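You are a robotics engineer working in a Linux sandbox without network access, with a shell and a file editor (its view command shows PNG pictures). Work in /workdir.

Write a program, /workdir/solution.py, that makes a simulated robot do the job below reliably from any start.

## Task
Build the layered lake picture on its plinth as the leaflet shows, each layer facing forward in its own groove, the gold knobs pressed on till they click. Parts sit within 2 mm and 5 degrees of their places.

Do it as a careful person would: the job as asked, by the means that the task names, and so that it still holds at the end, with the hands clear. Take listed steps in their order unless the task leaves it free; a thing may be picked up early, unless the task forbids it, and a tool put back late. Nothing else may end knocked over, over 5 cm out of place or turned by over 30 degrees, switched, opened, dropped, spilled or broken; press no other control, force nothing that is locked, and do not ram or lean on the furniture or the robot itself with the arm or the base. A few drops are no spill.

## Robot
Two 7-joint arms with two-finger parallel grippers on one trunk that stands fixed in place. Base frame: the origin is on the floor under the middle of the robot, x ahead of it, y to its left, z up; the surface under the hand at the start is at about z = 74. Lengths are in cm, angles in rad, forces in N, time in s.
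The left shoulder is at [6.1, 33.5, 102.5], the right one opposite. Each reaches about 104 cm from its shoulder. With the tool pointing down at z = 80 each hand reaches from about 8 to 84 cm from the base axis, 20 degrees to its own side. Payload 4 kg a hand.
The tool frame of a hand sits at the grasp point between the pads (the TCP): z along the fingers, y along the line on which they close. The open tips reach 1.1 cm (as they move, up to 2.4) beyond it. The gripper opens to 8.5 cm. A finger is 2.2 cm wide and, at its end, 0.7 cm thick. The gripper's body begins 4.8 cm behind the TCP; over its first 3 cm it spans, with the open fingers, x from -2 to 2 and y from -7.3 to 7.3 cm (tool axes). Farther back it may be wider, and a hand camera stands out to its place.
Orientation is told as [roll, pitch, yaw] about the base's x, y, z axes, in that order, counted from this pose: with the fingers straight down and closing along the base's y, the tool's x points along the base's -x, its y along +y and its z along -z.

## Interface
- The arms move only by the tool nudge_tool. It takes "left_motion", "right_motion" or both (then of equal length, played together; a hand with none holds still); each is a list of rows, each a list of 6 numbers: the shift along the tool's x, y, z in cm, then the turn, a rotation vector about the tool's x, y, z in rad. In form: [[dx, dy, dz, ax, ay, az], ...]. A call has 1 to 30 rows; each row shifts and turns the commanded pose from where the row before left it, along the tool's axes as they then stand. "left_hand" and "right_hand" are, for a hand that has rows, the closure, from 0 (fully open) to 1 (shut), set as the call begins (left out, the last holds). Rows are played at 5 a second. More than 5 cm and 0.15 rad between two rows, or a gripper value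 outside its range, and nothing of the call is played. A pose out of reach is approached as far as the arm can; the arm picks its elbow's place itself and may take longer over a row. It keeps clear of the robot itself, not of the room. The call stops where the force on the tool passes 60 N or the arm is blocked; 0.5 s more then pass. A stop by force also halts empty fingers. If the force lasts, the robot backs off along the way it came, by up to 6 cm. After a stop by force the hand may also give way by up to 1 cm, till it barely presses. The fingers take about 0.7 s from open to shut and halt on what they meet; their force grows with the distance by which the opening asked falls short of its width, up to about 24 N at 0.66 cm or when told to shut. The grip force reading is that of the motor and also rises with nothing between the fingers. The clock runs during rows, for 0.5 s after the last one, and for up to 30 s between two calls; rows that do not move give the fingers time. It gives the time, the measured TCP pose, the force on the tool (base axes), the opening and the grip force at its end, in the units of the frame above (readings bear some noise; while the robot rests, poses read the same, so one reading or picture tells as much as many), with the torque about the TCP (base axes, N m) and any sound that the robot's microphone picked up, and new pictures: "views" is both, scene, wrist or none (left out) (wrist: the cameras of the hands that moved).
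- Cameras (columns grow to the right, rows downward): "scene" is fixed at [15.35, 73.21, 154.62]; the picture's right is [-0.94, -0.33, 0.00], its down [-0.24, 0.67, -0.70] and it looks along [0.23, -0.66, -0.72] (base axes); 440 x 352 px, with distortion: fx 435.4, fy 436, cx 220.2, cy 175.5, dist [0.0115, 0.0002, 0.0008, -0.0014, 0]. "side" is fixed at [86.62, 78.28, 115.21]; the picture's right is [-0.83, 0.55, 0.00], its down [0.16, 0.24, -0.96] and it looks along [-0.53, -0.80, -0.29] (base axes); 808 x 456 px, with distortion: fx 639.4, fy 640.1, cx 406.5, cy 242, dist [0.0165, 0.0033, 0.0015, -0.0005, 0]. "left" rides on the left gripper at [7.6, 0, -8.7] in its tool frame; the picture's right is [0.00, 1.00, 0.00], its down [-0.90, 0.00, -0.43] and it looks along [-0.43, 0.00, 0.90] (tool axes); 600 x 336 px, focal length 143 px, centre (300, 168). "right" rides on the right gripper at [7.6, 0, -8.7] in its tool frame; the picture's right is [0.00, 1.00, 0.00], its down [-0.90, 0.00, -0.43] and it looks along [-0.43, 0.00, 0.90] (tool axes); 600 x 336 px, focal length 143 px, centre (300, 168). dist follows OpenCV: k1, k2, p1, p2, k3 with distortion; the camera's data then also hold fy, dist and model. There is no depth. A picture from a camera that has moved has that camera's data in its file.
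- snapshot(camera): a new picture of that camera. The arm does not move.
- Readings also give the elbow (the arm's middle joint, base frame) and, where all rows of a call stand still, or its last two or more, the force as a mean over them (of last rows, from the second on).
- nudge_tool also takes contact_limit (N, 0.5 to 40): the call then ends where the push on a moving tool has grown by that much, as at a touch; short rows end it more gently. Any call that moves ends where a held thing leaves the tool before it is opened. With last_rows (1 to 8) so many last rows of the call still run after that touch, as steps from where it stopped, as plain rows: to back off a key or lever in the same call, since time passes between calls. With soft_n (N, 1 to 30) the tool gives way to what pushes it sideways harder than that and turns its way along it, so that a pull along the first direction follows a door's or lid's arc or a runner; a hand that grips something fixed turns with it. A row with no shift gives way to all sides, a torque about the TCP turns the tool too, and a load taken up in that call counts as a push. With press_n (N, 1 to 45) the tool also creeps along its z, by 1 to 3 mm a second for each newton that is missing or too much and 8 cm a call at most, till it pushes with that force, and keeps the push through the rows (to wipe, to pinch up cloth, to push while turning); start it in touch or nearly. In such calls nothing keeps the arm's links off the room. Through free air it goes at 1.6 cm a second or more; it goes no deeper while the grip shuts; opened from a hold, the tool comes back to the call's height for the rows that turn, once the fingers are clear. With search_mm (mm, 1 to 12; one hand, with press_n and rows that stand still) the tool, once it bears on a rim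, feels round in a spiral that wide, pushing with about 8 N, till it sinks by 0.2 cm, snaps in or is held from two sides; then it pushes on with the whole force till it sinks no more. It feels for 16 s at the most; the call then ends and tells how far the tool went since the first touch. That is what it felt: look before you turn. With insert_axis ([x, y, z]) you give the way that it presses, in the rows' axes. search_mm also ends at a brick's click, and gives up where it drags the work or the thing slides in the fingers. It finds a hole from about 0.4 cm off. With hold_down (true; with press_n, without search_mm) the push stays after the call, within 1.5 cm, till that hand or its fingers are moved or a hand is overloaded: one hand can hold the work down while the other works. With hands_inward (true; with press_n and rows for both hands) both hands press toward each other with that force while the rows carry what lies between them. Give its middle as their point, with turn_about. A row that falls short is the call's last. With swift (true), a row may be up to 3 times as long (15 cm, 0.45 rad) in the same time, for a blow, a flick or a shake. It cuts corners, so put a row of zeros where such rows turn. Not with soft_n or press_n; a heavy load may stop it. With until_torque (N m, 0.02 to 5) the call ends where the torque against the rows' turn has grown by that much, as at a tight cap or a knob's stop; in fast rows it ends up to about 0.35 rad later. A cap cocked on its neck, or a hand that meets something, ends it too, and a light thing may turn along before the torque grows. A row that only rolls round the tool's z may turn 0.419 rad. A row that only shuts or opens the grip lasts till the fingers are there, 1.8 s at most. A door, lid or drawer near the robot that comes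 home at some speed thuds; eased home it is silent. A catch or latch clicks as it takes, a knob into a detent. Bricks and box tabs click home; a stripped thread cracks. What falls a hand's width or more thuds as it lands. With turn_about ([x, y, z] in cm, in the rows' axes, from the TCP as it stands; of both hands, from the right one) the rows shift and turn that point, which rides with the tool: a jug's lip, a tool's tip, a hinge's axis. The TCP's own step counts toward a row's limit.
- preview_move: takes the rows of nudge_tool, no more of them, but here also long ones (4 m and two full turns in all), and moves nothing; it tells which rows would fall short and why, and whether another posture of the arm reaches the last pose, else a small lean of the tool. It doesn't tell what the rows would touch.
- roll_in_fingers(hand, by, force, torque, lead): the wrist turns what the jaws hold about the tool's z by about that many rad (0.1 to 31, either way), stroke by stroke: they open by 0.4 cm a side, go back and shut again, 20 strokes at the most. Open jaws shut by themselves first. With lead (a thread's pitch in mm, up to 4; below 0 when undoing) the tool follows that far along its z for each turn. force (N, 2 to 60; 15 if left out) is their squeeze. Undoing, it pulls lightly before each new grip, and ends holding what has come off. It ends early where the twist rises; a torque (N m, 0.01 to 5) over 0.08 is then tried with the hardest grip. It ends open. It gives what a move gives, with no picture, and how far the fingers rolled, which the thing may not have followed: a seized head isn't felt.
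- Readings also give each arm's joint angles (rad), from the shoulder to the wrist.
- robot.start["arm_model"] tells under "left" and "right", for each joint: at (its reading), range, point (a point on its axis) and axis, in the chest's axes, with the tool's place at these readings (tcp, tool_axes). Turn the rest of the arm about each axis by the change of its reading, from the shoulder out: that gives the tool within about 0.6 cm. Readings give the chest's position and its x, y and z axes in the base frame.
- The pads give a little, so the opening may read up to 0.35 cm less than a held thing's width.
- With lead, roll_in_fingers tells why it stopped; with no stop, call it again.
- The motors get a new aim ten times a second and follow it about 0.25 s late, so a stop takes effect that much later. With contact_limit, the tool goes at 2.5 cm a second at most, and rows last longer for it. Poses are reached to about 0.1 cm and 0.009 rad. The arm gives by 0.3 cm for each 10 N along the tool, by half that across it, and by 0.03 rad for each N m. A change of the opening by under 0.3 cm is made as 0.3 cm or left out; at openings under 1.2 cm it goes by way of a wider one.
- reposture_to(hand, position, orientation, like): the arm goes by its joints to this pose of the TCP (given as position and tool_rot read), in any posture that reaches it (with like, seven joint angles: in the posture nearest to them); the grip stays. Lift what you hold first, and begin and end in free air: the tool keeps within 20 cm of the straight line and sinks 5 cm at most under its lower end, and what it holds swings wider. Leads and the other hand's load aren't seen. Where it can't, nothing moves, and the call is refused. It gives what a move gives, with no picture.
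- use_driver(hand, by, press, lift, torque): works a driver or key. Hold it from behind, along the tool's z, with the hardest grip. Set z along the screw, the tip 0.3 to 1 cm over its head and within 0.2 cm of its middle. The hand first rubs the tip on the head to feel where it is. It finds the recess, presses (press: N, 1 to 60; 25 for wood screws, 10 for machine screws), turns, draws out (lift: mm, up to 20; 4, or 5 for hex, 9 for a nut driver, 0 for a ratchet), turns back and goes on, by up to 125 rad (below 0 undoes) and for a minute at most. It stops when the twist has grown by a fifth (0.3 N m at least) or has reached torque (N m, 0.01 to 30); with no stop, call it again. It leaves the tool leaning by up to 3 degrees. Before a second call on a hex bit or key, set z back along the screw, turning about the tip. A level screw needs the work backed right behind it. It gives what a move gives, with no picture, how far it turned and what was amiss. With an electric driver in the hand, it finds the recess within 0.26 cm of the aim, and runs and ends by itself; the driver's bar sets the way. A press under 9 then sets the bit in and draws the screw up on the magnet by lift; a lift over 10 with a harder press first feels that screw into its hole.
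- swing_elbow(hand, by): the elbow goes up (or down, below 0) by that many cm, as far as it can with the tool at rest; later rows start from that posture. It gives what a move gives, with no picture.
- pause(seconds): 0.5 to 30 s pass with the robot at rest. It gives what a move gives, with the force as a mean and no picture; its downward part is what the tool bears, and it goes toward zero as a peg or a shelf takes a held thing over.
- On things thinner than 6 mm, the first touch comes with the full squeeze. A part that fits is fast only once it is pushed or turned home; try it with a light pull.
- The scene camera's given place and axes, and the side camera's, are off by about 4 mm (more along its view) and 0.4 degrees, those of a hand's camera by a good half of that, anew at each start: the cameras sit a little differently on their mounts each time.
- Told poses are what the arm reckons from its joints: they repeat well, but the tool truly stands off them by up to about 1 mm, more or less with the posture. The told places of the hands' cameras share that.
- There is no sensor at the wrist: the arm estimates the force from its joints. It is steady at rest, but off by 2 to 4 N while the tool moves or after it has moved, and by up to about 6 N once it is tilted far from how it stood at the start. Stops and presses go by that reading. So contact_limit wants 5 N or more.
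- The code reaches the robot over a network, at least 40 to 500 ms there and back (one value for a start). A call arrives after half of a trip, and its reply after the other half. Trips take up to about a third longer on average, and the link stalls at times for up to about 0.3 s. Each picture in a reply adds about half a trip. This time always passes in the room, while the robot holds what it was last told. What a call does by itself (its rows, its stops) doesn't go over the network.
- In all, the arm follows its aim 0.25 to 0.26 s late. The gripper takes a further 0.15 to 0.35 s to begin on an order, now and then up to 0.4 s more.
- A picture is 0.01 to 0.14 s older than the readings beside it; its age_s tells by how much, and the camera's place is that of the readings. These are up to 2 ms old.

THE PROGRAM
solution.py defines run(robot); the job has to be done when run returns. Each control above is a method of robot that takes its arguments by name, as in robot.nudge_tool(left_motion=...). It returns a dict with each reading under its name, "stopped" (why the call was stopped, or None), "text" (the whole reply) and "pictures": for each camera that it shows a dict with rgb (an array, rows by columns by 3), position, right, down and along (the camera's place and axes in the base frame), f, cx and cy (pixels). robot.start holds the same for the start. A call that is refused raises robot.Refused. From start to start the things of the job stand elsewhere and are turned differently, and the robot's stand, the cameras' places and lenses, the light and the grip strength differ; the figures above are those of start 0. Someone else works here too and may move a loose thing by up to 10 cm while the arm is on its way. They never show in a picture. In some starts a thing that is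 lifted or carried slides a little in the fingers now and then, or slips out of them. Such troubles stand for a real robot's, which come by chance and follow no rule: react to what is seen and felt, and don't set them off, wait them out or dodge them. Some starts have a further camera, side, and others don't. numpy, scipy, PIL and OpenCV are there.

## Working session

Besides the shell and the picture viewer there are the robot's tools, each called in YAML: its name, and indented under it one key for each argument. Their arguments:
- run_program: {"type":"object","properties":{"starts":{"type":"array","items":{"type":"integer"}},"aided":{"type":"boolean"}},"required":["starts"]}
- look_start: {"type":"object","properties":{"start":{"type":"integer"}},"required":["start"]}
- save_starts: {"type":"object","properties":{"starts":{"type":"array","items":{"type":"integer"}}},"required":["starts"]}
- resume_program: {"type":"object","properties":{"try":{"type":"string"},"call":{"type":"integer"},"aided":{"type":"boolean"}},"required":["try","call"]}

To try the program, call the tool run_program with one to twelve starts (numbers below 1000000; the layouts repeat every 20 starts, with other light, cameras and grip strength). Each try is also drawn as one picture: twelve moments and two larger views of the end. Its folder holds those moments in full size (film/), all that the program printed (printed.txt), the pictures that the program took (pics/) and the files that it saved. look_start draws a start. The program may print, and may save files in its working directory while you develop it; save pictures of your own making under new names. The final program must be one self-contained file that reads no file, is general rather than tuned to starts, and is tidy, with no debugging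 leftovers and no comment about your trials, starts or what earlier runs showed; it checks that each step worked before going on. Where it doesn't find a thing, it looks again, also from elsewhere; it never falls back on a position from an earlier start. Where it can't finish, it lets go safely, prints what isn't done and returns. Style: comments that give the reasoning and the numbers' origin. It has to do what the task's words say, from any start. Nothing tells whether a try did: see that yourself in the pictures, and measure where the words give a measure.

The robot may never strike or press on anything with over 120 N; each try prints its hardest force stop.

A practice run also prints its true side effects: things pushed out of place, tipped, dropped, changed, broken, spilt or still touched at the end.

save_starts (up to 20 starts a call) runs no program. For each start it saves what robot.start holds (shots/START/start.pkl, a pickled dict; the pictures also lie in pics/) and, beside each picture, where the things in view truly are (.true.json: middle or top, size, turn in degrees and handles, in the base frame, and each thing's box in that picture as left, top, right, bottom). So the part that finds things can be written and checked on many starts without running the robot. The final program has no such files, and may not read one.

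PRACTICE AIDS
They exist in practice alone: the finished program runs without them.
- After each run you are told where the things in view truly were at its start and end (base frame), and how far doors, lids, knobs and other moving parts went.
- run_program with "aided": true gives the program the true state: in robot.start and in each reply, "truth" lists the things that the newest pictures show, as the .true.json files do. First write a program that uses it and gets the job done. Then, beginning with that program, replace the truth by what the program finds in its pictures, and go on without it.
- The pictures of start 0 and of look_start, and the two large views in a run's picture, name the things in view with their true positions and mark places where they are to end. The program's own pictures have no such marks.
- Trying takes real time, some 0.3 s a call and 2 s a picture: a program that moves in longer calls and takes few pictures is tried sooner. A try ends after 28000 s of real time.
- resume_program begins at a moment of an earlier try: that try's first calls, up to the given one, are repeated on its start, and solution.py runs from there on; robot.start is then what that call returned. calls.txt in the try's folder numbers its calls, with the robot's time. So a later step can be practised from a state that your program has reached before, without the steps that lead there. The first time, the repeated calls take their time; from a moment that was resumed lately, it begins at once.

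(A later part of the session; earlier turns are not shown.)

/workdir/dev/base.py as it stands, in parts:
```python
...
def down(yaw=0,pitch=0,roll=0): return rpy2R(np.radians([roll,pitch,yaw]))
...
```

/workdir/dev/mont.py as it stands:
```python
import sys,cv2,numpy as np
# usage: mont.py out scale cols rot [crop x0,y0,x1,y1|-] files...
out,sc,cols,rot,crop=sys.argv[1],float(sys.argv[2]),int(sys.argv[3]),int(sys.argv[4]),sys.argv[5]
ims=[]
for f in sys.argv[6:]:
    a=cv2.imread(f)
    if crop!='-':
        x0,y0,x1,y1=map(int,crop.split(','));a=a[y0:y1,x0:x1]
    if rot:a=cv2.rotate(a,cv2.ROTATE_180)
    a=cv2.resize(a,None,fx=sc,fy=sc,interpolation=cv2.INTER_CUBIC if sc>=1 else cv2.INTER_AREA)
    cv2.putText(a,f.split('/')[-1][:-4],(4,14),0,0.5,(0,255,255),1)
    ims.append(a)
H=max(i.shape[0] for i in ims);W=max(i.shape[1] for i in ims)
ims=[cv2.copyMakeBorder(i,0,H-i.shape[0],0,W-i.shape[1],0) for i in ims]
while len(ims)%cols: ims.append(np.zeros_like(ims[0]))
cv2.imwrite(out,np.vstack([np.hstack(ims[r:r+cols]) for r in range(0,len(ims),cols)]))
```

```bash
cd /workdir; cat runs/005*/printed.txt | cut -c1-170 | head -52; ls runs/005*/pics/*.png | xargs -n1 basename | tr '\n' ' '
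```

```text
travel 5.2s [-0.07 -0.03  0.  ] [0.23 0.   0.22] [-0.86 -0.03  0.    1.88 -0.    1.29  2.43] [ 0.21 -0.    0.21  0.    0.01  0.   -0.  ] None
travel 14.6s [ 0.04  0.01 -0.02] [ 0.11  0.11 -0.11] [ 0.88  0.88  0.    0.79 -0.    1.47  2.26] [-0.01  0.01 -0.03 -0.01  0.03  0.01 -0.01] None
 left [ 46.54 -16.32  86.2 ] [0.11 0.11 0.  ] F [ 0.6 -1.2  0.7] w 3.45 0.1 q [0.86, 0.946, -0.049, 0.948, 0.042, 1.25, 2.239] 25.2
side left [ 46.53 -16.33  86.17] [0.11 0.11 0.  ] F [ 0.6 -1.1  0.6] w 1.35 23.3 q [0.862, 0.946, -0.049, 0.948, 0.042, 1.25, 2.239] 27.3
 left [ 46.48 -16.28  89.06] [0.   0.11 0.  ] F [-0.9 -1.1 -3.1] w 1.35 23.3 q [0.86, 0.92, -0.054, 0.909, 0.045, 1.314, 2.238] 29.3
travel 2.7s [0.01 0.01 0.07] [0. 0. 0.] [0.52 0.36 0.   1.3  0.   1.48 2.62] [-0.02  0.   -0.03 -0.    0.01  0.   -0.01] None
refused [ 71.795  61.734 111.937] it found no way there; nothing moved
refused [ 71.795  61.734 111.937] it found no way there; nothing moved
travel 4.7s [-0.02  0.07  0.02] [-0.08  0.11 -0.29] [-0.68  0.65  0.    1.02 -0.77  1.08  1.63] [-0.01  0.   -0.02 -0.01  0.02  0.   -0.01] None
travel 11.4s [-0.05 -0.02 -0.  ] [ 0.1   0.1  -0.09] [-0.18  0.57  0.    1.96  2.59  0.94 -0.44] [-0.02 -0.   -0.02  0.    0.    0.    0.01] None
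travel 10.8s [ 0.04 -0.03 -0.02] [0. 0. 0.] [0.52 0.36 0.   1.3  0.   1.48 2.62] [-0.03  0.   -0.04 -0.    0.01 -0.   -0.01] None
travel 2.5s [ 0.03 -0.02 -0.05] [0.   0.   0.11] [ 0.88  0.88  0.    0.64 -0.    1.62  2.26] [-0.01  0.   -0.02 -0.    0.02 -0.   -0.01] None
back left [ 46.45 -16.28  86.22] [0.   0.   0.11] F [-1.  -1.1 -0.3] w 1.4 24.1 q [0.862, 0.942, -0.047, 0.956, 0.04, 1.244, 2.238] 66.4
travel 1.6s [-0.06  0.02 -0.03] [0.   0.   0.11] [ 1.06  0.99  0.    0.58 -0.    1.58  2.09] [-0.01 -0.   -0.04  0.    0.03 -0.   -0.01] None
knob left [ 38.59 -25.    78.02] [0.   0.   0.11] F [-0.4  0.1  0.6] w 1.88 23.9 q [1.047, 1.108, -0.026, 0.867, 0.024, 1.168, 2.072] 76.7
travel 3.0s [-0.04  0.01  0.01] [0.   0.   0.11] [0.52 0.36 0.   1.3  0.   1.48 2.62] [-0.02  0.   -0.04 -0.    0.01 -0.   -0.01] None
travel 4.1s [ 0.03  0.04 -0.02] [-0.15  0.13 -0.16] [-0.7   1.02  0.    0.24 -0.68  1.4   2.93] [-0.01  0.02 -0.08 -0.05  0.08  0.02 -0.02] None
refused [ 78.337  66.486 111.271] it found no way there; nothing moved
travel 4.5s [-0.02 -0.07  0.06] [-0.11 -0.17  0.17] [0.52 0.36 0.   1.3  0.   1.48 2.62] [-0.01 -0.   -0.02  0.    0.01 -0.   -0.01] None
travel 2.6s [-0.01 -0.04 -0.04] [-0.17 -0.11 -0.11] [ 1.06  0.99  0.    0.58 -0.    1.58  2.09] [-0.   -0.   -0.01  0.01  0.01 -0.01 -0.  ] None
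travel 3.4s [-0.04 -0.02  0.06] [-0.17 -0.11 -0.11] [ 1.01  0.61  0.    1.57 -0.    0.96  2.13] [-0.01 -0.   -0.02  0.    0.01 -0.   -0.01] None
rose left [32.44 -9.1  77.7 ] [-0.11 -0.11 -0.11] F [-1.2  0.  -0.1] w 2.2 23.7 q [0.997, 0.773, -0.019, 1.667, 0.021, 0.702, 2.119] 108.9
travel 2.7s [-0.02 -0.02  0.03] [-0.11 -0.11 -0.11] [0.52 0.36 0.   1.3  0.   1.48 2.62] [-0.01 -0.   -0.01  0.    0.   -0.   -0.  ] None
travel 4.1s [-0.03  0.03  0.04] [ 0.03 -0.12 -0.02] [-0.7   1.02  0.    0.24 -0.68  1.4   2.93] [-0.01 -0.   -0.07  0.01  0.07 -0.01 -0.  ] None
refused [ 78.337  66.486 111.271] it found no way there; nothing moved
travel 4.5s [-0.02 -0.02  0.03] [-0.17  0.11  0.  ] [0.52 0.36 0.   1.3  0.   1.48 2.62] [-0.03  0.   -0.04 -0.    0.01 -0.   -0.01] None
travel 2.3s [-0.05 -0.04 -0.06] [ 0.11 -0.11  0.11] [ 1.01  0.61  0.    1.57 -0.    0.96  2.13] [-0.02  0.   -0.03 -0.    0.02 -0.   -0.03] None
travel 1.7s [-0.01  0.    0.04] [ 0.   -0.11  0.11] [ 0.79  0.52  0.    1.92 -0.    0.7   2.35] [ 0.01 -0.    0.01  0.   -0.   -0.    0.  ] None
0 left [35.01  3.69 84.02] [ 0.11 -0.11  0.23] F [-0.9 -1.2  0. ] w 3.4 0.1 q [0.796, 0.52, 0.01, 1.918, -0.005, 0.703, 2.354] 133.1
0.03 left [35.01  3.69 84.02] [ 0.11 -0.11  0.23] F [-0.8 -1.1 -0.1] w 3.4 0.1 q [0.796, 0.52, 0.01, 1.918, -0.005, 0.703, 2.354] 134.2
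0.03 left [34.95  3.64 84.02] [ 0.11 -0.11  0.11] F [-1.  -1.1  0. ] w 3.4 0.1 q [0.798, 0.52, 0.01, 1.92, -0.003, 0.702, 2.353] 135.3
0.03 left [34.96  3.65 84.02] [ 0.11 -0.11  0.11] F [-0.9 -1.1  0. ] w 3.4 0.0 q [0.798, 0.52, 0.01, 1.92, -0.003, 0.702, 2.353] 136.3
0.03 left [34.95  3.65 84.02] [ 0.11 -0.11  0.11] F [-0.9 -1.2  0. ] w 3.4 0.2 q [0.798, 0.52, 0.01, 1.92, -0.003, 0.702, 2.353] 137.4
-0.03 left [34.95  3.65 84.02] [ 0.11 -0.11  0.11] F [-0.9 -1.2  0. ] w 3.4 0.0 q [0.798, 0.52, 0.01, 1.92, -0.003, 0.702, 2.353] 138.5
-0.03 left [34.95  3.65 84.02] [ 0.11 -0.11  0.11] F [-0.9 -1.1  0.1] w 3.4 0.1 q [0.798, 0.52, 0.01, 1.92, -0.003, 0.702, 2.353] 139.8
-0.03 left [34.95  3.65 84.02] [ 0.11 -0.11  0.11] F [-0.9 -1.1  0.1] w 3.4 0.0 q [0.798, 0.52, 0.01, 1.92, -0.003, 0.702, 2.353] 140.9
-0.03 left [35.02  3.68 84.03] [ 0.11 -0.11  0.11] F [-1.  -1.2  0. ] w 3.4 0.2 q [0.796, 0.52, 0.009, 1.918, -0.003, 0.703, 2.354] 142.0
travel 3.5s [0.03 0.03 0.01] [-0.18 -0.28 -0.11] [0.15 0.29 0.   1.96 0.   0.89 1.46] [-0.01 -0.   -0.01  0.   -0.   -0.01  0.  ] None
layer left [41.99 27.41 85.7 ] [ 0.    0.11 87.89] F [-0.8  0.9 -0.6] w 0.28 19.8 q [0.136, 0.408, -0.016, 2.056, 0.007, 0.677, 1.452] 152.5
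travel 9.9s [ 0.01  0.03 -0.03] [0.09 0.08 0.03] [-0.67  0.5   0.    1.31 -0.82  0.98 -1.41] [ 0.03 -0.    0.04  0.   -0.02  0.01  0.01] None
refused [ 67.561  57.282 111.229] it found no way there; nothing moved
travel 5.4s [ 0.05 -0.04  0.01] [ 0.22 -0.25 -0.25] [-0.31  0.53  0.6   1.33 -1.14  1.18 -2.83] [ 0.01  0.    0.01  0.   -0.01  0.    0.01] None
000_left.png 000_right.png 000_scene.png 000_side.png 007_left.png 010_left.png 014_left.png 020_side.png 023_side.png 028_left.png 036_left.png 039_left.png 042_left.png 046_side.png 059_left.png 062_left.png 065_left.png 069_side.png 081_left.png 083_left.png 085_left.png 087_left.png 089_left.png 091_left.png 094_left.png 096_left.png 098_left.png 103_left.png 106_left.png 109_left.png 112_side.png 115_side.png 
```

```bash
cd /workdir; P=runs/005_start0/pics; python3 dev/mont.py v/a.png 1 2 0 - $P/020_side.png $P/023_side.png $P/046_side.png $P/069_side.png $P/112_side.png $P/115_side.png; python3 dev/mont.py v/b.png 2.6 4 0 225,80,375,240 $P/010_left.png $P/014_left.png $P/028_left.png $P/039_left.png $P/042_left.png $P/062_left.png $P/065_left.png $P/103_left.png $P/106_left.png $P/109_left.png $P/036_left.png $P/059_left.png
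```

```text
(no output)
```

View /workdir/v/a.png

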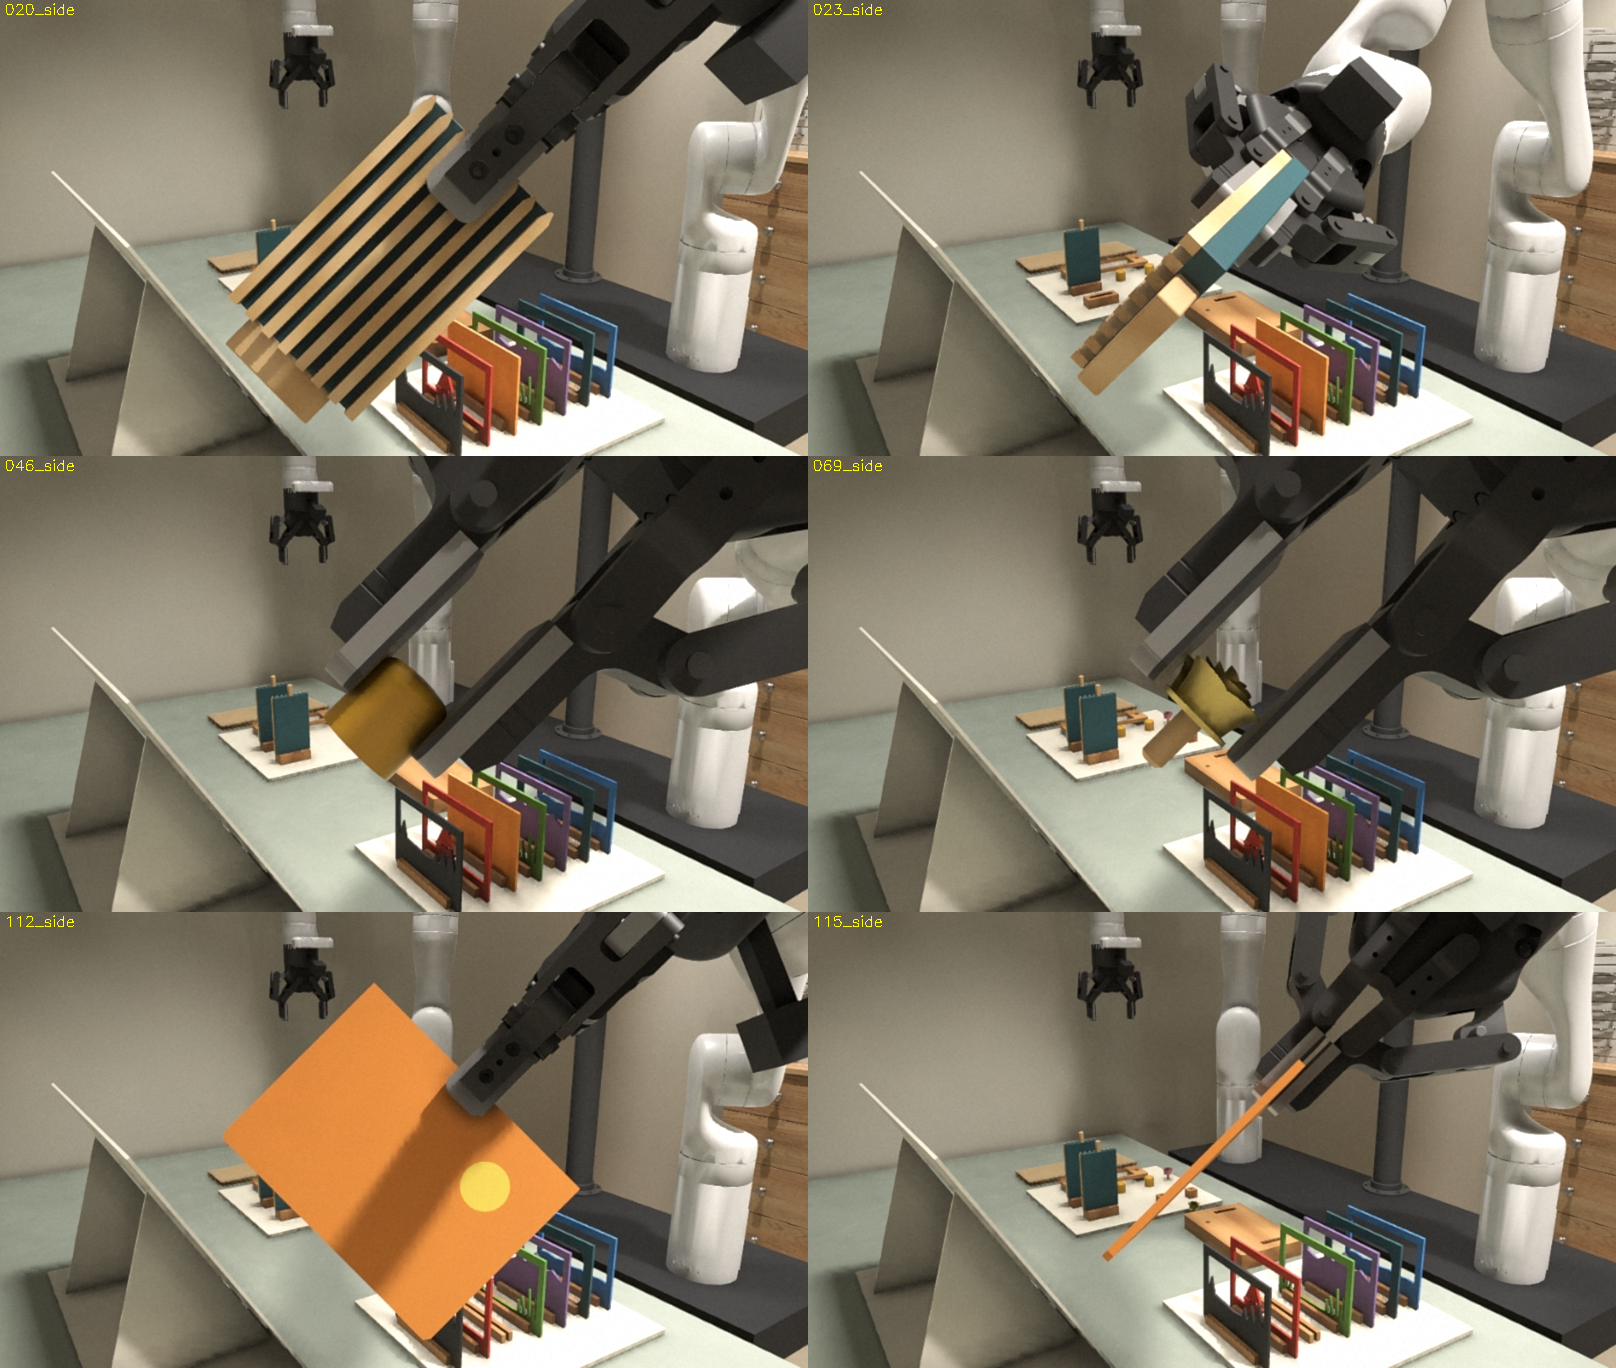

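View /workdir/v/b.png

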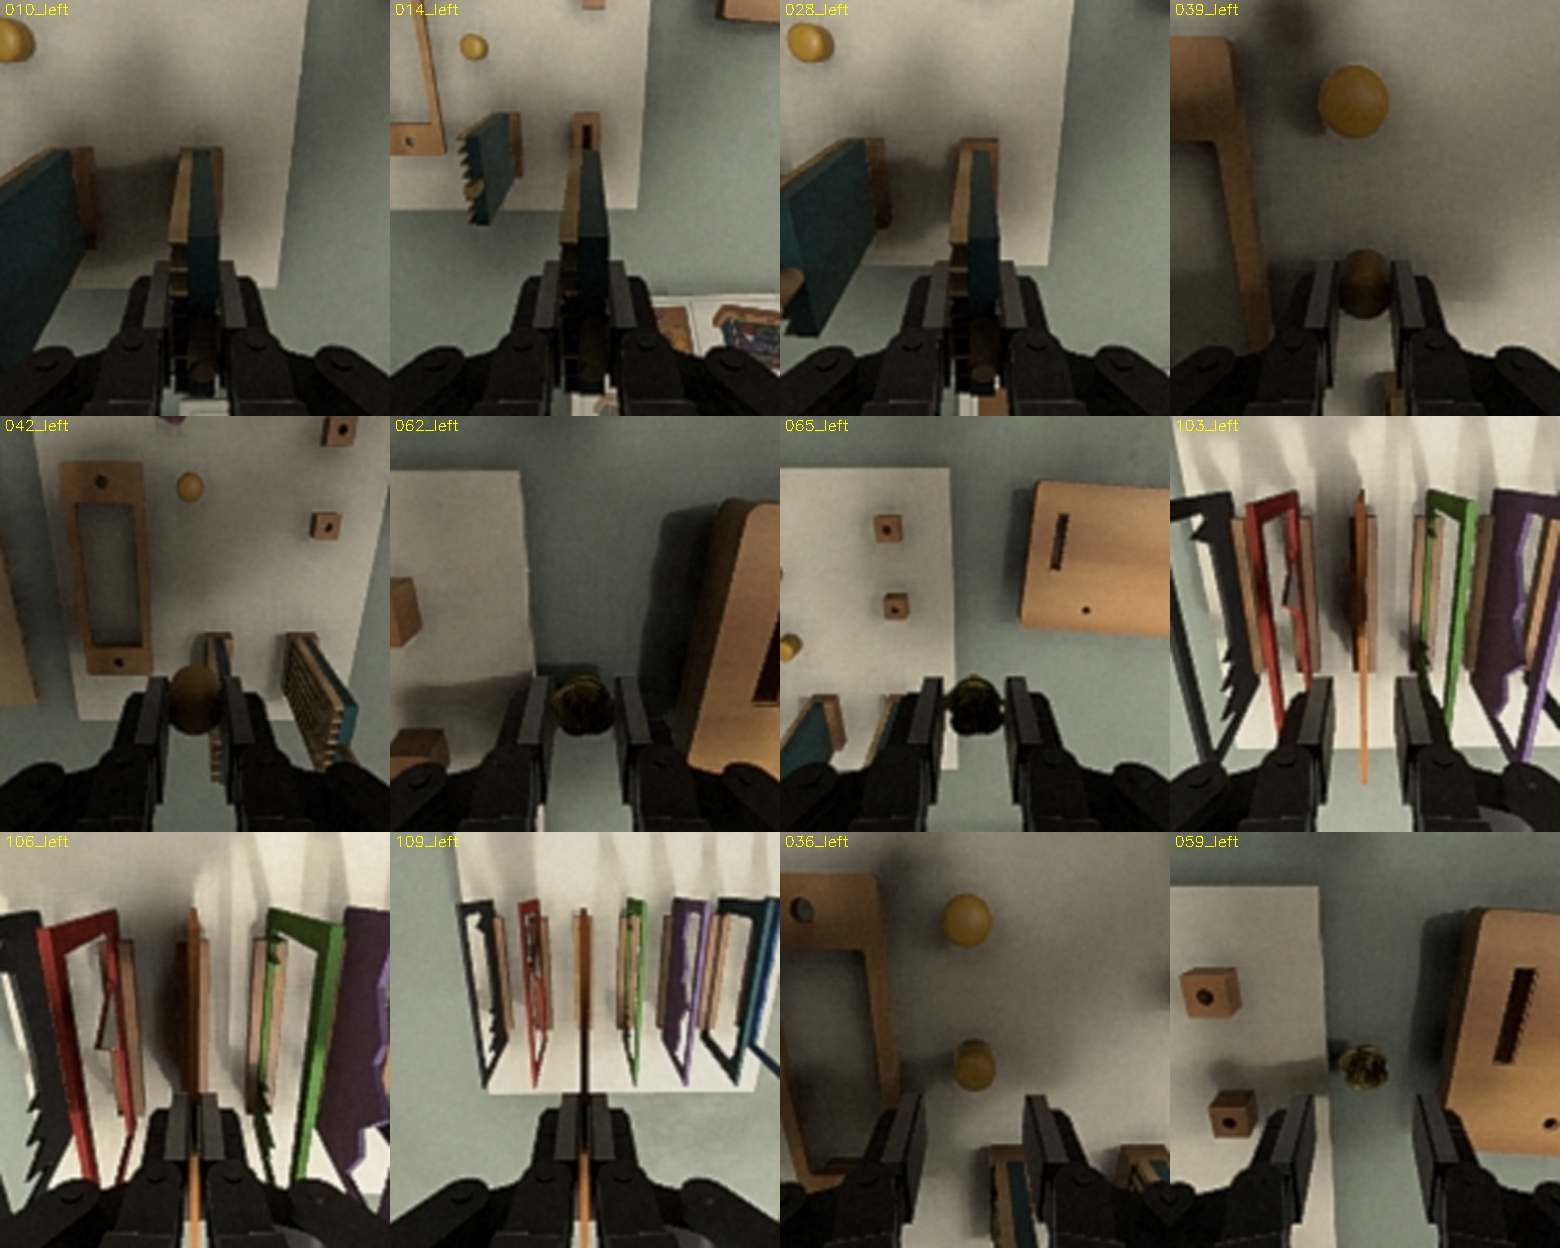

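```bash
cd /workdir; cat > dev/t3.py <<'EOF'
exec(open('dev/base.py').read())
np.set_printoptions(suppress=True,precision=3,linewidth=200)
L=[r for t,r in pickle.load(open('runs/005_start0/log.pkl','rb')) if t=='step']
ref=None
for r in L:
    p=r['pictures']['left']; g=cv2.GaussianBlur(cv2.cvtColor(p['rgb'],cv2.COLOR_RGB2GRAY).astype(np.float32),(0,0),0.8)
    C=np.array([p['right'],p['down'],p['along']]).T
    if ref is None: ref=g;C0=C;p0=p['position'];t0=r['p']
    m=np.zeros(g.shape,np.uint8); m[80:185,200:400]=1
    W=np.eye(2,3,dtype=np.float32); cv2.findTransformECC(ref,g,W,cv2.MOTION_TRANSLATION,(3,50,1e-6),m,1)
    X=np.array([31.8,3.7,76.4]); a=C.T@(X-p['position']); b=C0.T@(X-p0)
    print('tcp',r['p']-t0,'cam',p['position']-p0,np.degrees(Rot.from_matrix(C@C0.T).as_rotvec()),'img',W[:,2],'pred',143.3*(a[:2]/a[2]-b[:2]/b[2]), g.mean())
a=L[0]['pictures']['left']['rgb'].astype(float);b=L[1]['pictures']['left']['rgb'].astype(float)
print((a-b)[20:70,200:400].std(axis=(0,1))/2**.5,(a-b)[290:330,280:320].std(axis=(0,1))/2**.5)
print(np.corrcoef((a-b)[20:70,200:400].reshape(-1,3).T))
for row in (120,121): print(a[row,222:240].T.astype(int))
EOF
python3 dev/t3.py
```

```text
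tcp [0. 0. 0.] cam [0. 0. 0.] [-0. -0. -0.] img [-0. -0.] pred [0. 0.] 103.379524
tcp [0. 0. 0.] cam [0.   0.   0.01] [-0.009 -0.013  0.   ] img [ 0.015 -0.037] pred [ 0.014 -0.056] 103.78363
tcp [-0.06 -0.05  0.  ] cam [-0.11 -0.03  0.  ] [-0.007 -0.018 -0.023] img [0.197 0.508] pred [0.285 0.884] 113.809494
tcp [-0.05 -0.04  0.  ] cam [-0.11 -0.03  0.  ] [-0.008 -0.018 -0.017] img [0.192 0.575] pred [0.281 0.884] 101.083534
tcp [-0.06 -0.04  0.  ] cam [-0.11 -0.03  0.  ] [-0.006 -0.012 -0.016] img [0.173 0.489] pred [0.281 0.9  ] 105.59204
tcp [-0.06 -0.04  0.  ] cam [-0.11 -0.02  0.  ] [-0.008 -0.012 -0.017] img [0.174 0.502] pred [0.195 0.9  ] 103.799644
tcp [-0.06 -0.04  0.  ] cam [-0.11 -0.03  0.  ] [-0.008 -0.018 -0.017] img [0.172 0.482] pred [0.281 0.884] 103.84926
tcp [-0.06 -0.04  0.  ] cam [-0.11 -0.02  0.  ] [-0.006 -0.01  -0.016] img [0.173 0.494] pred [0.195 0.903] 99.83682
tcp [ 0.01 -0.01  0.01] cam [-0.01  0.01 -0.01] [-0.019 -0.003  0.004] img [ 0.011 -0.073] pred [-0.048  0.1  ] 98.34875
[1.638 1.639 1.636] [1.676 1.647 1.737]
[[1.    0.779 0.783]
 [0.779 1.    0.785]
 [0.783 0.785 1.   ]]
[[153 153 155 152 154 153 154 155 156 156 154 126 113  70  58  56  55  73]
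 [108 110 111 109 110 111 111 112 115 115 115  89  82  46  35  34  34  53]
 [ 70  69  70  69  71  72  72  72  74  75  76  54  52  21  15  16  17  37]]
[[153 152 153 152 152 154 154 155 155 156 152 130 134  76  57  56  53  71]
 [108 108 109 107 108 110 109 113 113 114 113  92 102  49  34  34  32  51]
 [ 70  69  70  69  70  71  71  73  73  75  75  56  70  25  14  16  15  34]]
```

```bash
cd /workdir; cat > dev/rect.py <<'EOF'
exec(open('/workdir/dev/base.py').read())
import json
np.set_printoptions(suppress=True,precision=3,linewidth=200)
def loadpic(f):
    d=json.load(open(f+'.json')); d={k:(np.array(v) if isinstance(v,list) else v) for k,v in d.items()}
    d['rgb']=cv2.imread(f+'.png')[:,:,::-1].copy(); return d
def proj(p,X):
    C=np.array([p['right'],p['down'],p['along']]); a=(X-p['position'])@C.T
    x=a[...,0]/a[...,2]; y=a[...,1]/a[...,2]
    if 'dist' in p:
        k1,k2,p1,p2,k3=p['dist']; r2=x*x+y*y; s=1+k1*r2+k2*r2*r2
        x,y=x*s+2*p1*x*y+p2*(r2+2*x*x),y*s+p1*(r2+2*y*y)+2*p2*x*y
    return np.stack([p['f']*x+p['cx']-.5,p.get('fy',p['f'])*y+p['cy']-.5],-1)
def rect(p,o,ex,ey,xr,yr,s=80,gain=1):
    xs=np.arange(xr[0],xr[1],1/s); ys=np.arange(yr[1],yr[0],-1/s)
    X=np.array(o)+xs[None,:,None]*np.array(ex)+ys[:,None,None]*np.array(ey)
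    uv=proj(p,X).astype(np.float32)
    im=cv2.remap(p['rgb'][:,:,::-1].copy(),uv[...,0],uv[...,1],cv2.INTER_CUBIC)
    im=np.clip(im*float(gain),0,255).astype(np.uint8)
    for x in range(int(np.ceil(xr[0])),int(xr[1])+1):
        for y in range(int(np.ceil(yr[0])),int(yr[1])+1):
            c=(int((x-xr[0])*s),int((yr[1]-y)*s)); cv2.circle(im,c,3 if x==0 or y==0 else 1,(255,255,0),-1)
    return im
EOF
cat > dev/t4.py <<'EOF'
exec(open('dev/rect.py').read())
a=np.radians(86); ex=[np.cos(a),np.sin(a),0]; ey=[-np.sin(a),np.cos(a),0]
A=rect(loadpic('runs/005_start0/pics/081_left'),[31.8,3.7,76.4],ex,ey,(-10,10),(-6,6),50)
B=rect(loadpic('runs/003_start0/pics/046_right'),[39,-31.3,76.3],[1,0,0],[0,1,0],(-10,10),(-4,4),50)
L=[r for t,r in pickle.load(open('runs/005_start0/log.pkl','rb')) if 'side' in r['pictures']]
r=L[0];R=r['R']
C=rect(r['pictures']['side'],r['p']+R@[0,-.7,4.8],R[:,0],-R[:,2],(-4,4),(-7,7),1000/14,1.2)
C=cv2.resize(C,(int(C.shape[1]*1000/C.shape[0]),1000))
cv2.imwrite('v/a.png',np.hstack([np.vstack([A,B]),C]))
o=[]
for r in L[2:4]:
    R=r['R']; o.append(rect(r['pictures']['side'],r['p']+R@[0,0,2],R[:,1],-R[:,2],(-2.5,2.5),(-2.5,3.5),120,1.4))
r=L[1]; R=r['R']; o.append(rect(r['pictures']['side'],r['p']+R@[0,0,9.7],R[:,1],R[:,0],(-1.5,1.5),(-3.6,3.6),100,1.2))
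cv2.imwrite('v/b.png',np.hstack([x[:720] for x in o]))
print([r['p'] for r in L])
EOF
python3 dev/t4.py
```

```text
[array([ 71.78,  61.8 , 111.96]), array([ 71.26,  58.11, 109.29]), array([ 78.35,  68.4 , 112.81]), array([ 78.29,  68.39, 112.87]), array([ 67.57,  57.31, 111.2 ]), array([ 67.61,  57.24, 111.24])]
```

View /workdir/v/a.png

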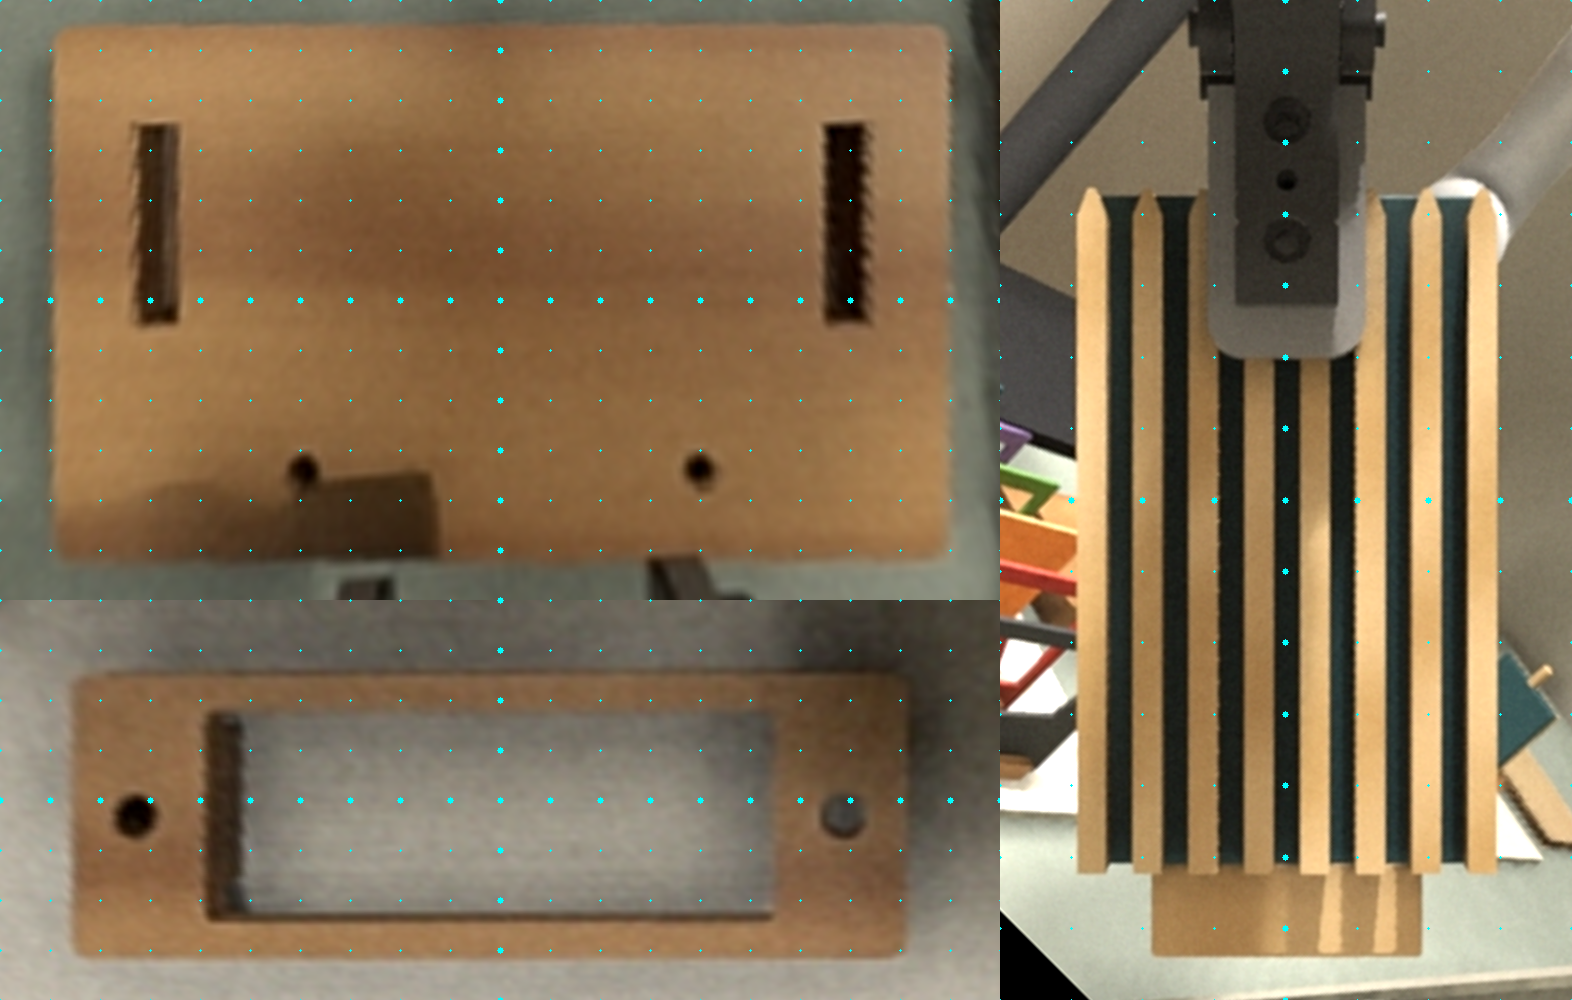

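View /workdir/v/b.png

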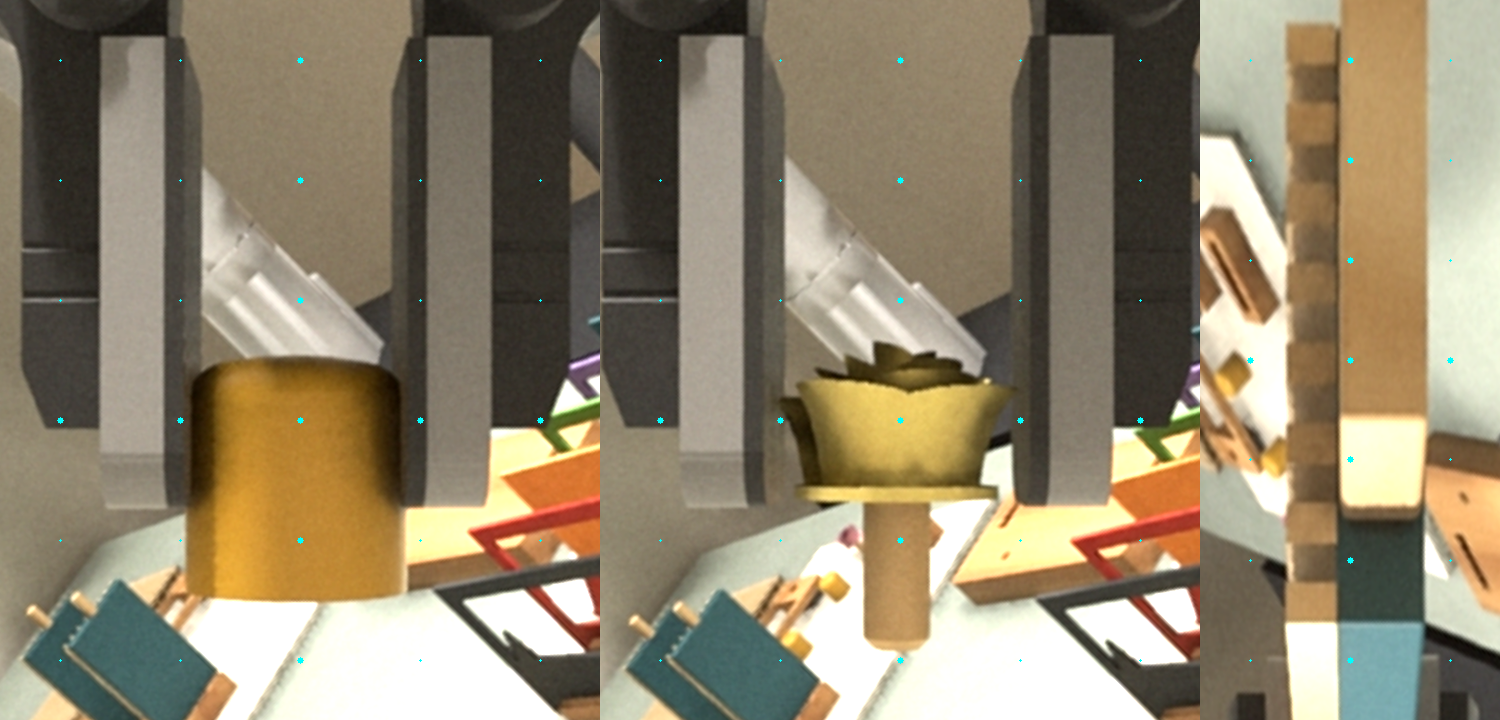

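```bash
cd /workdir; mkdir -p src; cat > src/a_head.py <<'EOF'
import time

import cv2
import numpy as np
from scipy import ndimage
from scipy.spatial.transform import Rotation

UP = np.array([0.0, 0.0, 1.0])
HAND_DOWN = np.diag([-1.0, 1.0, -1.0])      # tool axes at roll = pitch = yaw = 0


class Trouble(Exception):
    """A step did not work; the caller tries again or gives up."""


class Lost(Trouble):
    """The carried part is no longer in the fingers."""


def unit(v):
    v = np.asarray(v, float)
    return v / np.linalg.norm(v)


def turn(vector):
    return cv2.Rodrigues(np.asarray(vector, float))[0]


def turn_of(matrix):
    return Rotation.from_matrix(matrix).as_rotvec()


def about_z(angle):
    return turn([0.0, 0.0, angle])


def wrap(angle):
    return (angle + np.pi) % (2 * np.pi) - np.pi


class Pose:
    """A rigid frame: R holds its axes as columns, p is its origin (cm)."""

    def __init__(self, p=(0, 0, 0), R=None):
        self.p = np.array(p, float)
        self.R = np.eye(3) if R is None else np.array(R, float)

    def __mul__(self, other):
        return Pose(self.p + self.R @ other.p, self.R @ other.R)

    def __call__(self, points):
        return np.asarray(points, float) @ self.R.T + self.p

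    @property
    def inv(self):
        return Pose(-self.R.T @ self.p, self.R.T)

    @property
    def yaw(self):
        return np.arctan2(self.R[1, 0], self.R[0, 0])

    def shifted(self, by):
        return Pose(self.p + by, self.R)

    def raised(self, by):
        return Pose(self.p + by * UP, self.R)

    def at_height(self, z):
        return Pose([self.p[0], self.p[1], z], self.R)

    def moved(self, step):
        """Shifted and turned along its own axes by a 6-vector."""
        return self * Pose(step[:3], turn(step[3:]))


def flat(x, y, z, yaw):
    return Pose([x, y, z], about_z(yaw))


def hand_down(p, yaw, lean=0.0):
    """Fingers down. The camera lies toward yaw + 180 degrees; a lean lowers it."""
    return Pose(p, about_z(yaw) @ HAND_DOWN @ turn([0, -lean, 0]))
EOF
cat > src/b_arm.py <<'EOF'


# ---------------------------------------------------------------- arms

class Chain:
    """Kinematics of one arm, from the model given with the start."""

    def __init__(self, start, side):
        model = start["arm_model"][side]
        chest = Pose(start["chest position"], np.array(start["chest axes"]).T)
        self.q0 = np.array(model["at"])
        self.limits = np.array(model["range"])
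        self.points = chest(model["point"])
        self.axes = np.array([unit(chest.R @ a) for a in model["axis"]])
        axes = Rotation.from_matrix(np.array(model["tool_axes"]).T).as_matrix()
        self.tool = chest * Pose(model["tcp"], axes)
        self.wrist = np.linalg.norm(self.tool.p - self.points[5])

    def forward(self, q):
        R, t, points, axes = np.eye(3), np.zeros(3), [], []
        for point, axis, angle in zip(self.points, self.axes, q - self.q0):
            points.append(R @ point + t)
            axes.append(R @ axis)
            step = turn(axis * angle)
            t = t + R @ (point - step @ point)
            R = R @ step
        return Pose(t, R) * self.tool, np.array(points), np.array(axes)

    def solve(self, pose, q):
        """Newton steps from q; the third joint (the elbow's swing) stays as it is."""
        q = np.array(q, float)
        for _ in range(30):
            now, points, axes = self.forward(q)
            error = np.r_[(pose.p - now.p) / 30, cv2.Rodrigues(pose.R @ now.R.T)[0].ravel()]
            if np.linalg.norm(error) < 5e-4:
                return q
            J = np.vstack([np.cross(axes, now.p - points).T / 30, axes.T])
            J[:, 2] = 0
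            step = np.linalg.solve(J.T @ J + 1e-4 * np.eye(7), J.T @ error)
            q += step * min(1.0, 0.6 / np.abs(step).max())
        return None

    def room(self, q):
        """Least distance of a joint from its stop (rad)."""
        return np.minimum(q - self.limits[:, 0], self.limits[:, 1] - q).min()

    def posture(self, pose, swings=(0.0, 0.3, -0.3, 0.6, -0.6), margin=0.15):
        """An elbow-up posture that reaches the pose with room at all stops, or None."""
        wrist = pose.p - self.wrist * pose.R[:, 2] - self.points[0]
        heading = np.arctan2(wrist[1], wrist[0])
        roll = (heading - pose.yaw) * self.axes[0][2]
        for swing in swings:
            q = self.solve(pose, [heading * self.axes[0][2], 0.6, swing, 1.5, 0, 1.1, -roll])
            if q is not None and self.room(wrap(q)) > margin and q[5] > 0.15 and abs(q[4]) < 2.0:
                return wrap(q)
        return None


class Hand:
    """One arm with its gripper and camera."""

    def __init__(self, robot, side):
        self.robot, self.side = robot, side
        self.chain = Chain(robot.start, side)
        self.closure = 0.0
        self.read(robot.start)
        self.aim = self.pose          # the commanded pose, from which rows count

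    def read(self, reply):
        side = self.side
        self.reply = reply
        R = Rotation.from_euler("xyz", reply[side + "_tool_rot"]).as_matrix() @ HAND_DOWN
        self.pose = Pose(reply[side + "_position"], R)
        self.q = np.array(reply[side + "_joint angles"])
        self.force = np.array(reply[side + "_force"])
        self.width = reply[side + "_gripper_width"]

    def play(self, poses, opening=None, **options):
        """Send the poses as rows. Returns why the call stopped, or None."""
        if opening is not None:
            self.closure = float(np.clip(1 - opening / 8.5, 0, 1))
        for first in range(0, len(poses), 30):
            rows, last = [], self.aim
            for pose in poses[first:first + 30]:
                step = last.inv * pose
                rows.append([float(v) for v in np.r_[step.p, turn_of(step.R)]])
                last = pose
            call = {self.side + "_motion": rows, **options}
            if opening is not None and first == 0:
                call[self.side + "_hand"] = self.closure
            self.read(self.robot.nudge_tool(**call))
            self.aim = last
            if self.reply["stopped"]:
                self.aim = self.pose
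                return self.reply["stopped"]
        return None

    def line(self, goal, step=4.0, start=None):
        """Poses on the straight way to the goal, at most step cm and 0.14 rad apart."""
        start = start or self.aim
        swing = turn_of(start.R.T @ goal.R)
        n = int(max(1, np.ceil(np.linalg.norm(goal.p - start.p) / step - 1e-6),
                    np.ceil(np.linalg.norm(swing) / 0.14)))
        return [Pose(start.p + (goal.p - start.p) * k / n, start.R @ turn(swing * k / n))
                for k in range(1, n + 1)]

    def check(self, stopped):
        if stopped and "left the tool" in stopped:
            raise Lost("the part slipped out of the %s hand" % self.side)
        if stopped:
            raise Trouble("the %s hand %s" % (self.side, stopped))
        off = self.aim.inv * self.pose
        if np.linalg.norm(off.p) > 0.5 or np.linalg.norm(turn_of(off.R)) > 0.03:
            self.aim = self.pose
            raise Trouble("the %s hand fell short of its aim" % self.side)

    def move(self, *legs, opening=None, **options):
        """Straight moves through free air; a leg is a pose or (pose, cm per row)."""
        poses = []
        for leg in legs:
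            goal, step = leg if isinstance(leg, tuple) else (leg, 4.0)
            poses += self.line(goal, step, poses[-1] if poses else None)
        self.check(self.play(poses, opening, **options))

    def travel(self, goal, height=None, opening=None):
        """Up to the height, across, and down to the goal.

        The tool turns the way its joints would, so the last joint never winds into its stop.
        """
        height = max(height or 0, goal.p[2], self.aim.p[2]) if height else None
        first = self.aim.at_height(height) if height else self.aim
        over = goal.at_height(height) if height else goal
        q_goal = self.chain.posture(goal)
        q_first = self.chain.solve(first, self.q)
        q_over = None if q_goal is None else self.chain.solve(over, q_goal)
        if q_over is None or q_first is None:
            raise Trouble("out of the %s hand's reach" % self.side)
        poses = self.line(first) if np.linalg.norm(first.p - self.aim.p) > 0.01 else []
        if abs(q_over[2] - q_first[2]) > 0.2:
            if poses or opening is not None:
                self.check(self.play(poses or [self.aim], opening))
            self.reposture(over, q_over)
            poses, opening = [], None
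        else:
            shape = [self.chain.forward(q_first + (q_over - q_first) * k / 8)[0].R for k in range(9)]
            shape[0], shape[-1] = first.R, over.R
            swings = [turn_of(a.T @ b) for a, b in zip(shape, shape[1:])]
            n = int(max(1, np.ceil(np.linalg.norm(over.p - first.p) / 4.5),
                        np.ceil(8 * max(map(np.linalg.norm, swings)) / 0.145)))
            for k in range(1, n + 1):
                i = min(7, int(8 * k / n))
                poses.append(Pose(first.p + (over.p - first.p) * k / n,
                                  shape[i] @ turn(swings[i] * (8 * k / n - i))))
        if np.linalg.norm(goal.p - over.p) > 0.01:
            poses += self.line(goal, 4.0, over)
        if poses:
            self.check(self.play(poses, opening))

    def reposture(self, goal, q):
        angles = Rotation.from_matrix(goal.R @ HAND_DOWN).as_euler("xyz")
        try:
            self.read(self.robot.reposture_to(hand=self.side, position=goal.p.tolist(),
                                              orientation=angles.tolist(), like=q.tolist()))
        except self.robot.Refused as why:
            raise Trouble("the %s arm found no way: %s" % (self.side, why))
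        self.aim = self.pose if self.reply["stopped"] else goal
        self.check(self.reply["stopped"])

    def grip(self, opening):
        """Drive the fingers to this opening (cm) and wait for them."""
        self.play([self.aim], opening)
        return self.width
EOF
cat > dev/e3.py <<'EOF'
import pickle
LOG=[]
def look(h,tag):
    r=h.robot.snapshot(camera=h.side)
    LOG.append(dict(tag=tag,side=h.side,pic=r['pictures'][h.side],p=h.pose.p,R=h.pose.R,ap=h.aim.p,aR=h.aim.R,w=h.width,q=h.q,truth=r.get('truth')))
    print(tag,h.side,h.pose.p,(h.pose.p-h.aim.p).round(2),np.degrees(turn_of(h.pose.R@h.aim.R.T)).round(2),h.q,h.width,h.reply['time_s'])
def cam_at(x,y,z,yaw):
    P=hand_down([0,0,0],yaw); P.p=np.array([x,y,z])-P.R@[7.6,0,-8.7]; return P
def run(robot):
    np.set_printoptions(suppress=True,precision=2,linewidth=200)
    r=Hand(robot,'right'); l=Hand(robot,'left')
    T={t['name']:t for t in robot.start['truth']}
    pl=T['picture plinth']; x,y,_=pl['centre']
    lay=T['reeds layer']['centre']; sd=T['open top plate']['centre']
    try:
        l.travel(cam_at(lay[0],lay[1],105,-np.pi/2)); look(l,'rack')
        l.travel(hand_down([40,45,105],-np.pi/2))
        for k,(yaw,op) in enumerate(((0,None),(-90,0),(-180,4),(-240,8.5))):
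            r.travel(cam_at(x,y,100,np.radians(yaw)),opening=op); look(r,'cal')
        r.travel(cam_at(sd[0]-5,sd[1]+14,100,np.radians(-180))); look(r,'small')
        r.travel(cam_at(sd[0]+4,sd[1]+14,100,np.radians(-90))); look(r,'small')
        r.travel(hand_down([35,-45,105],-np.pi/2))
        for k,(yaw,op) in enumerate(((-90,None),(-180,0),(-270,4),(-350,8.5))):
            l.travel(cam_at(x,y,100,np.radians(yaw)),opening=op); look(l,'cal')
    finally:
        pickle.dump(LOG,open('log.pkl','wb'))
EOF
cat src/a_head.py src/b_arm.py > dev/lib.py; cat > dev/t5.py <<'EOF'
exec(open('dev/lib.py').read())
import pickle
np.set_printoptions(suppress=True,precision=2,linewidth=200)
s=pickle.load(open('shots/0/start.pkl','rb'))
for side in ('left','right'):
    c=Chain(s,side)
    t=time.time()
    for yaw in range(0,360,45): print(side,yaw,c.posture(hand_down([45,0,90],np.radians(yaw))),c.posture(hand_down([45,0,78],np.radians(yaw),0.52)),c.posture(hand_down([45,0,78],np.radians(yaw),-0.78)))
    print(time.time()-t)
print(hand_down([0,0,0],0,0.5)([7.6,0,-8.7]))
EOF
python3 dev/t5.py
```

```text
left 0 [ 0.7   0.61  0.    1.5  -0.    1.03  2.44] [0.95 0.73 0.   2.   1.38 0.42 0.9 ] [ 0.5   1.31  0.    0.7  -0.35  1.83  2.68]
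left 45 [ 0.7   0.61  0.    1.5  -0.    1.03  1.66] [1.   0.88 0.   1.58 0.66 0.91 0.89] [ 0.31  1.05  0.    1.38 -0.72  1.24  2.47]
left 90 [ 0.7   0.61  0.    1.5  -0.    1.03  0.87] [0.89 1.06 0.   1.14 0.32 1.38 0.55] [ 0.28  0.85  0.    2.   -1.55  0.74  2.73]
left 135 [ 0.7   0.61  0.    1.5  -0.    1.03  0.09] [0.72 1.16 0.   0.89 0.03 1.61 0.06] None
left 180 [ 0.7   0.61  0.    1.5  -0.    1.03 -0.7 ] [ 0.54  1.09  0.    1.06 -0.26  1.45 -0.45] [ 1.09  0.83  0.    2.11  1.85  0.71 -2.87]
left 225 [ 0.7   0.61  0.    1.5  -0.    1.03 -1.48] [ 0.41  0.92  0.    1.49 -0.57  1.02 -0.83] [ 1.11  1.    0.    1.51  0.83  1.12 -2.47]
left 270 [ 0.7   0.61  0.    1.5  -0.    1.03 -2.27] [ 0.42  0.76  0.    1.93 -1.15  0.52 -0.95] [ 0.95  1.25  0.    0.84  0.43  1.71 -2.61]
left 315 [ 0.88  0.62  0.3   1.51 -0.2   1.05 -2.89] None None
0.06798148155212402
right 0 [0.7  0.61 0.   1.5  0.   1.04 2.44] [0.95 0.73 0.   2.   1.38 0.42 0.9 ] [ 0.5   1.31  0.    0.7  -0.35  1.83  2.68]
right 45 [ 0.88  0.62  0.3   1.51 -0.2   1.05 -2.89] None None
right 90 [ 0.7   0.61  0.    1.5   0.    1.04 -2.27] [ 0.42  0.76  0.    1.93 -1.15  0.52 -0.95] [ 0.95  1.25  0.    0.84  0.43  1.71 -2.61]
right 135 [ 0.7   0.61  0.    1.5   0.    1.04 -1.49] [ 0.42  0.92  0.    1.49 -0.57  1.02 -0.83] [ 1.11  1.    0.    1.51  0.83  1.12 -2.47]
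right 180 [ 0.7   0.61  0.    1.5   0.    1.04 -0.7 ] [ 0.54  1.09  0.    1.06 -0.26  1.45 -0.45] [ 1.09  0.83  0.    2.11  1.85  0.71 -2.87]
right 225 [0.7  0.61 0.   1.5  0.   1.04 0.09] [0.72 1.16 0.   0.89 0.03 1.61 0.06] None
right 270 [0.7  0.61 0.   1.5  0.   1.04 0.87] [0.89 1.06 0.   1.14 0.32 1.38 0.55] [ 0.28  0.85  0.    2.   -1.55  0.74  2.73]
right 315 [0.7  0.61 0.   1.5  0.   1.04 1.66] [1.   0.88 0.   1.58 0.66 0.92 0.89] [ 0.31  1.05  0.    1.37 -0.72  1.24  2.47]
0.06679391860961914
[-10.84   0.     3.99]
```

```bash
cd /workdir; cat dev/lib.py dev/e3.py > solution.py
```

```text
(no output)
```

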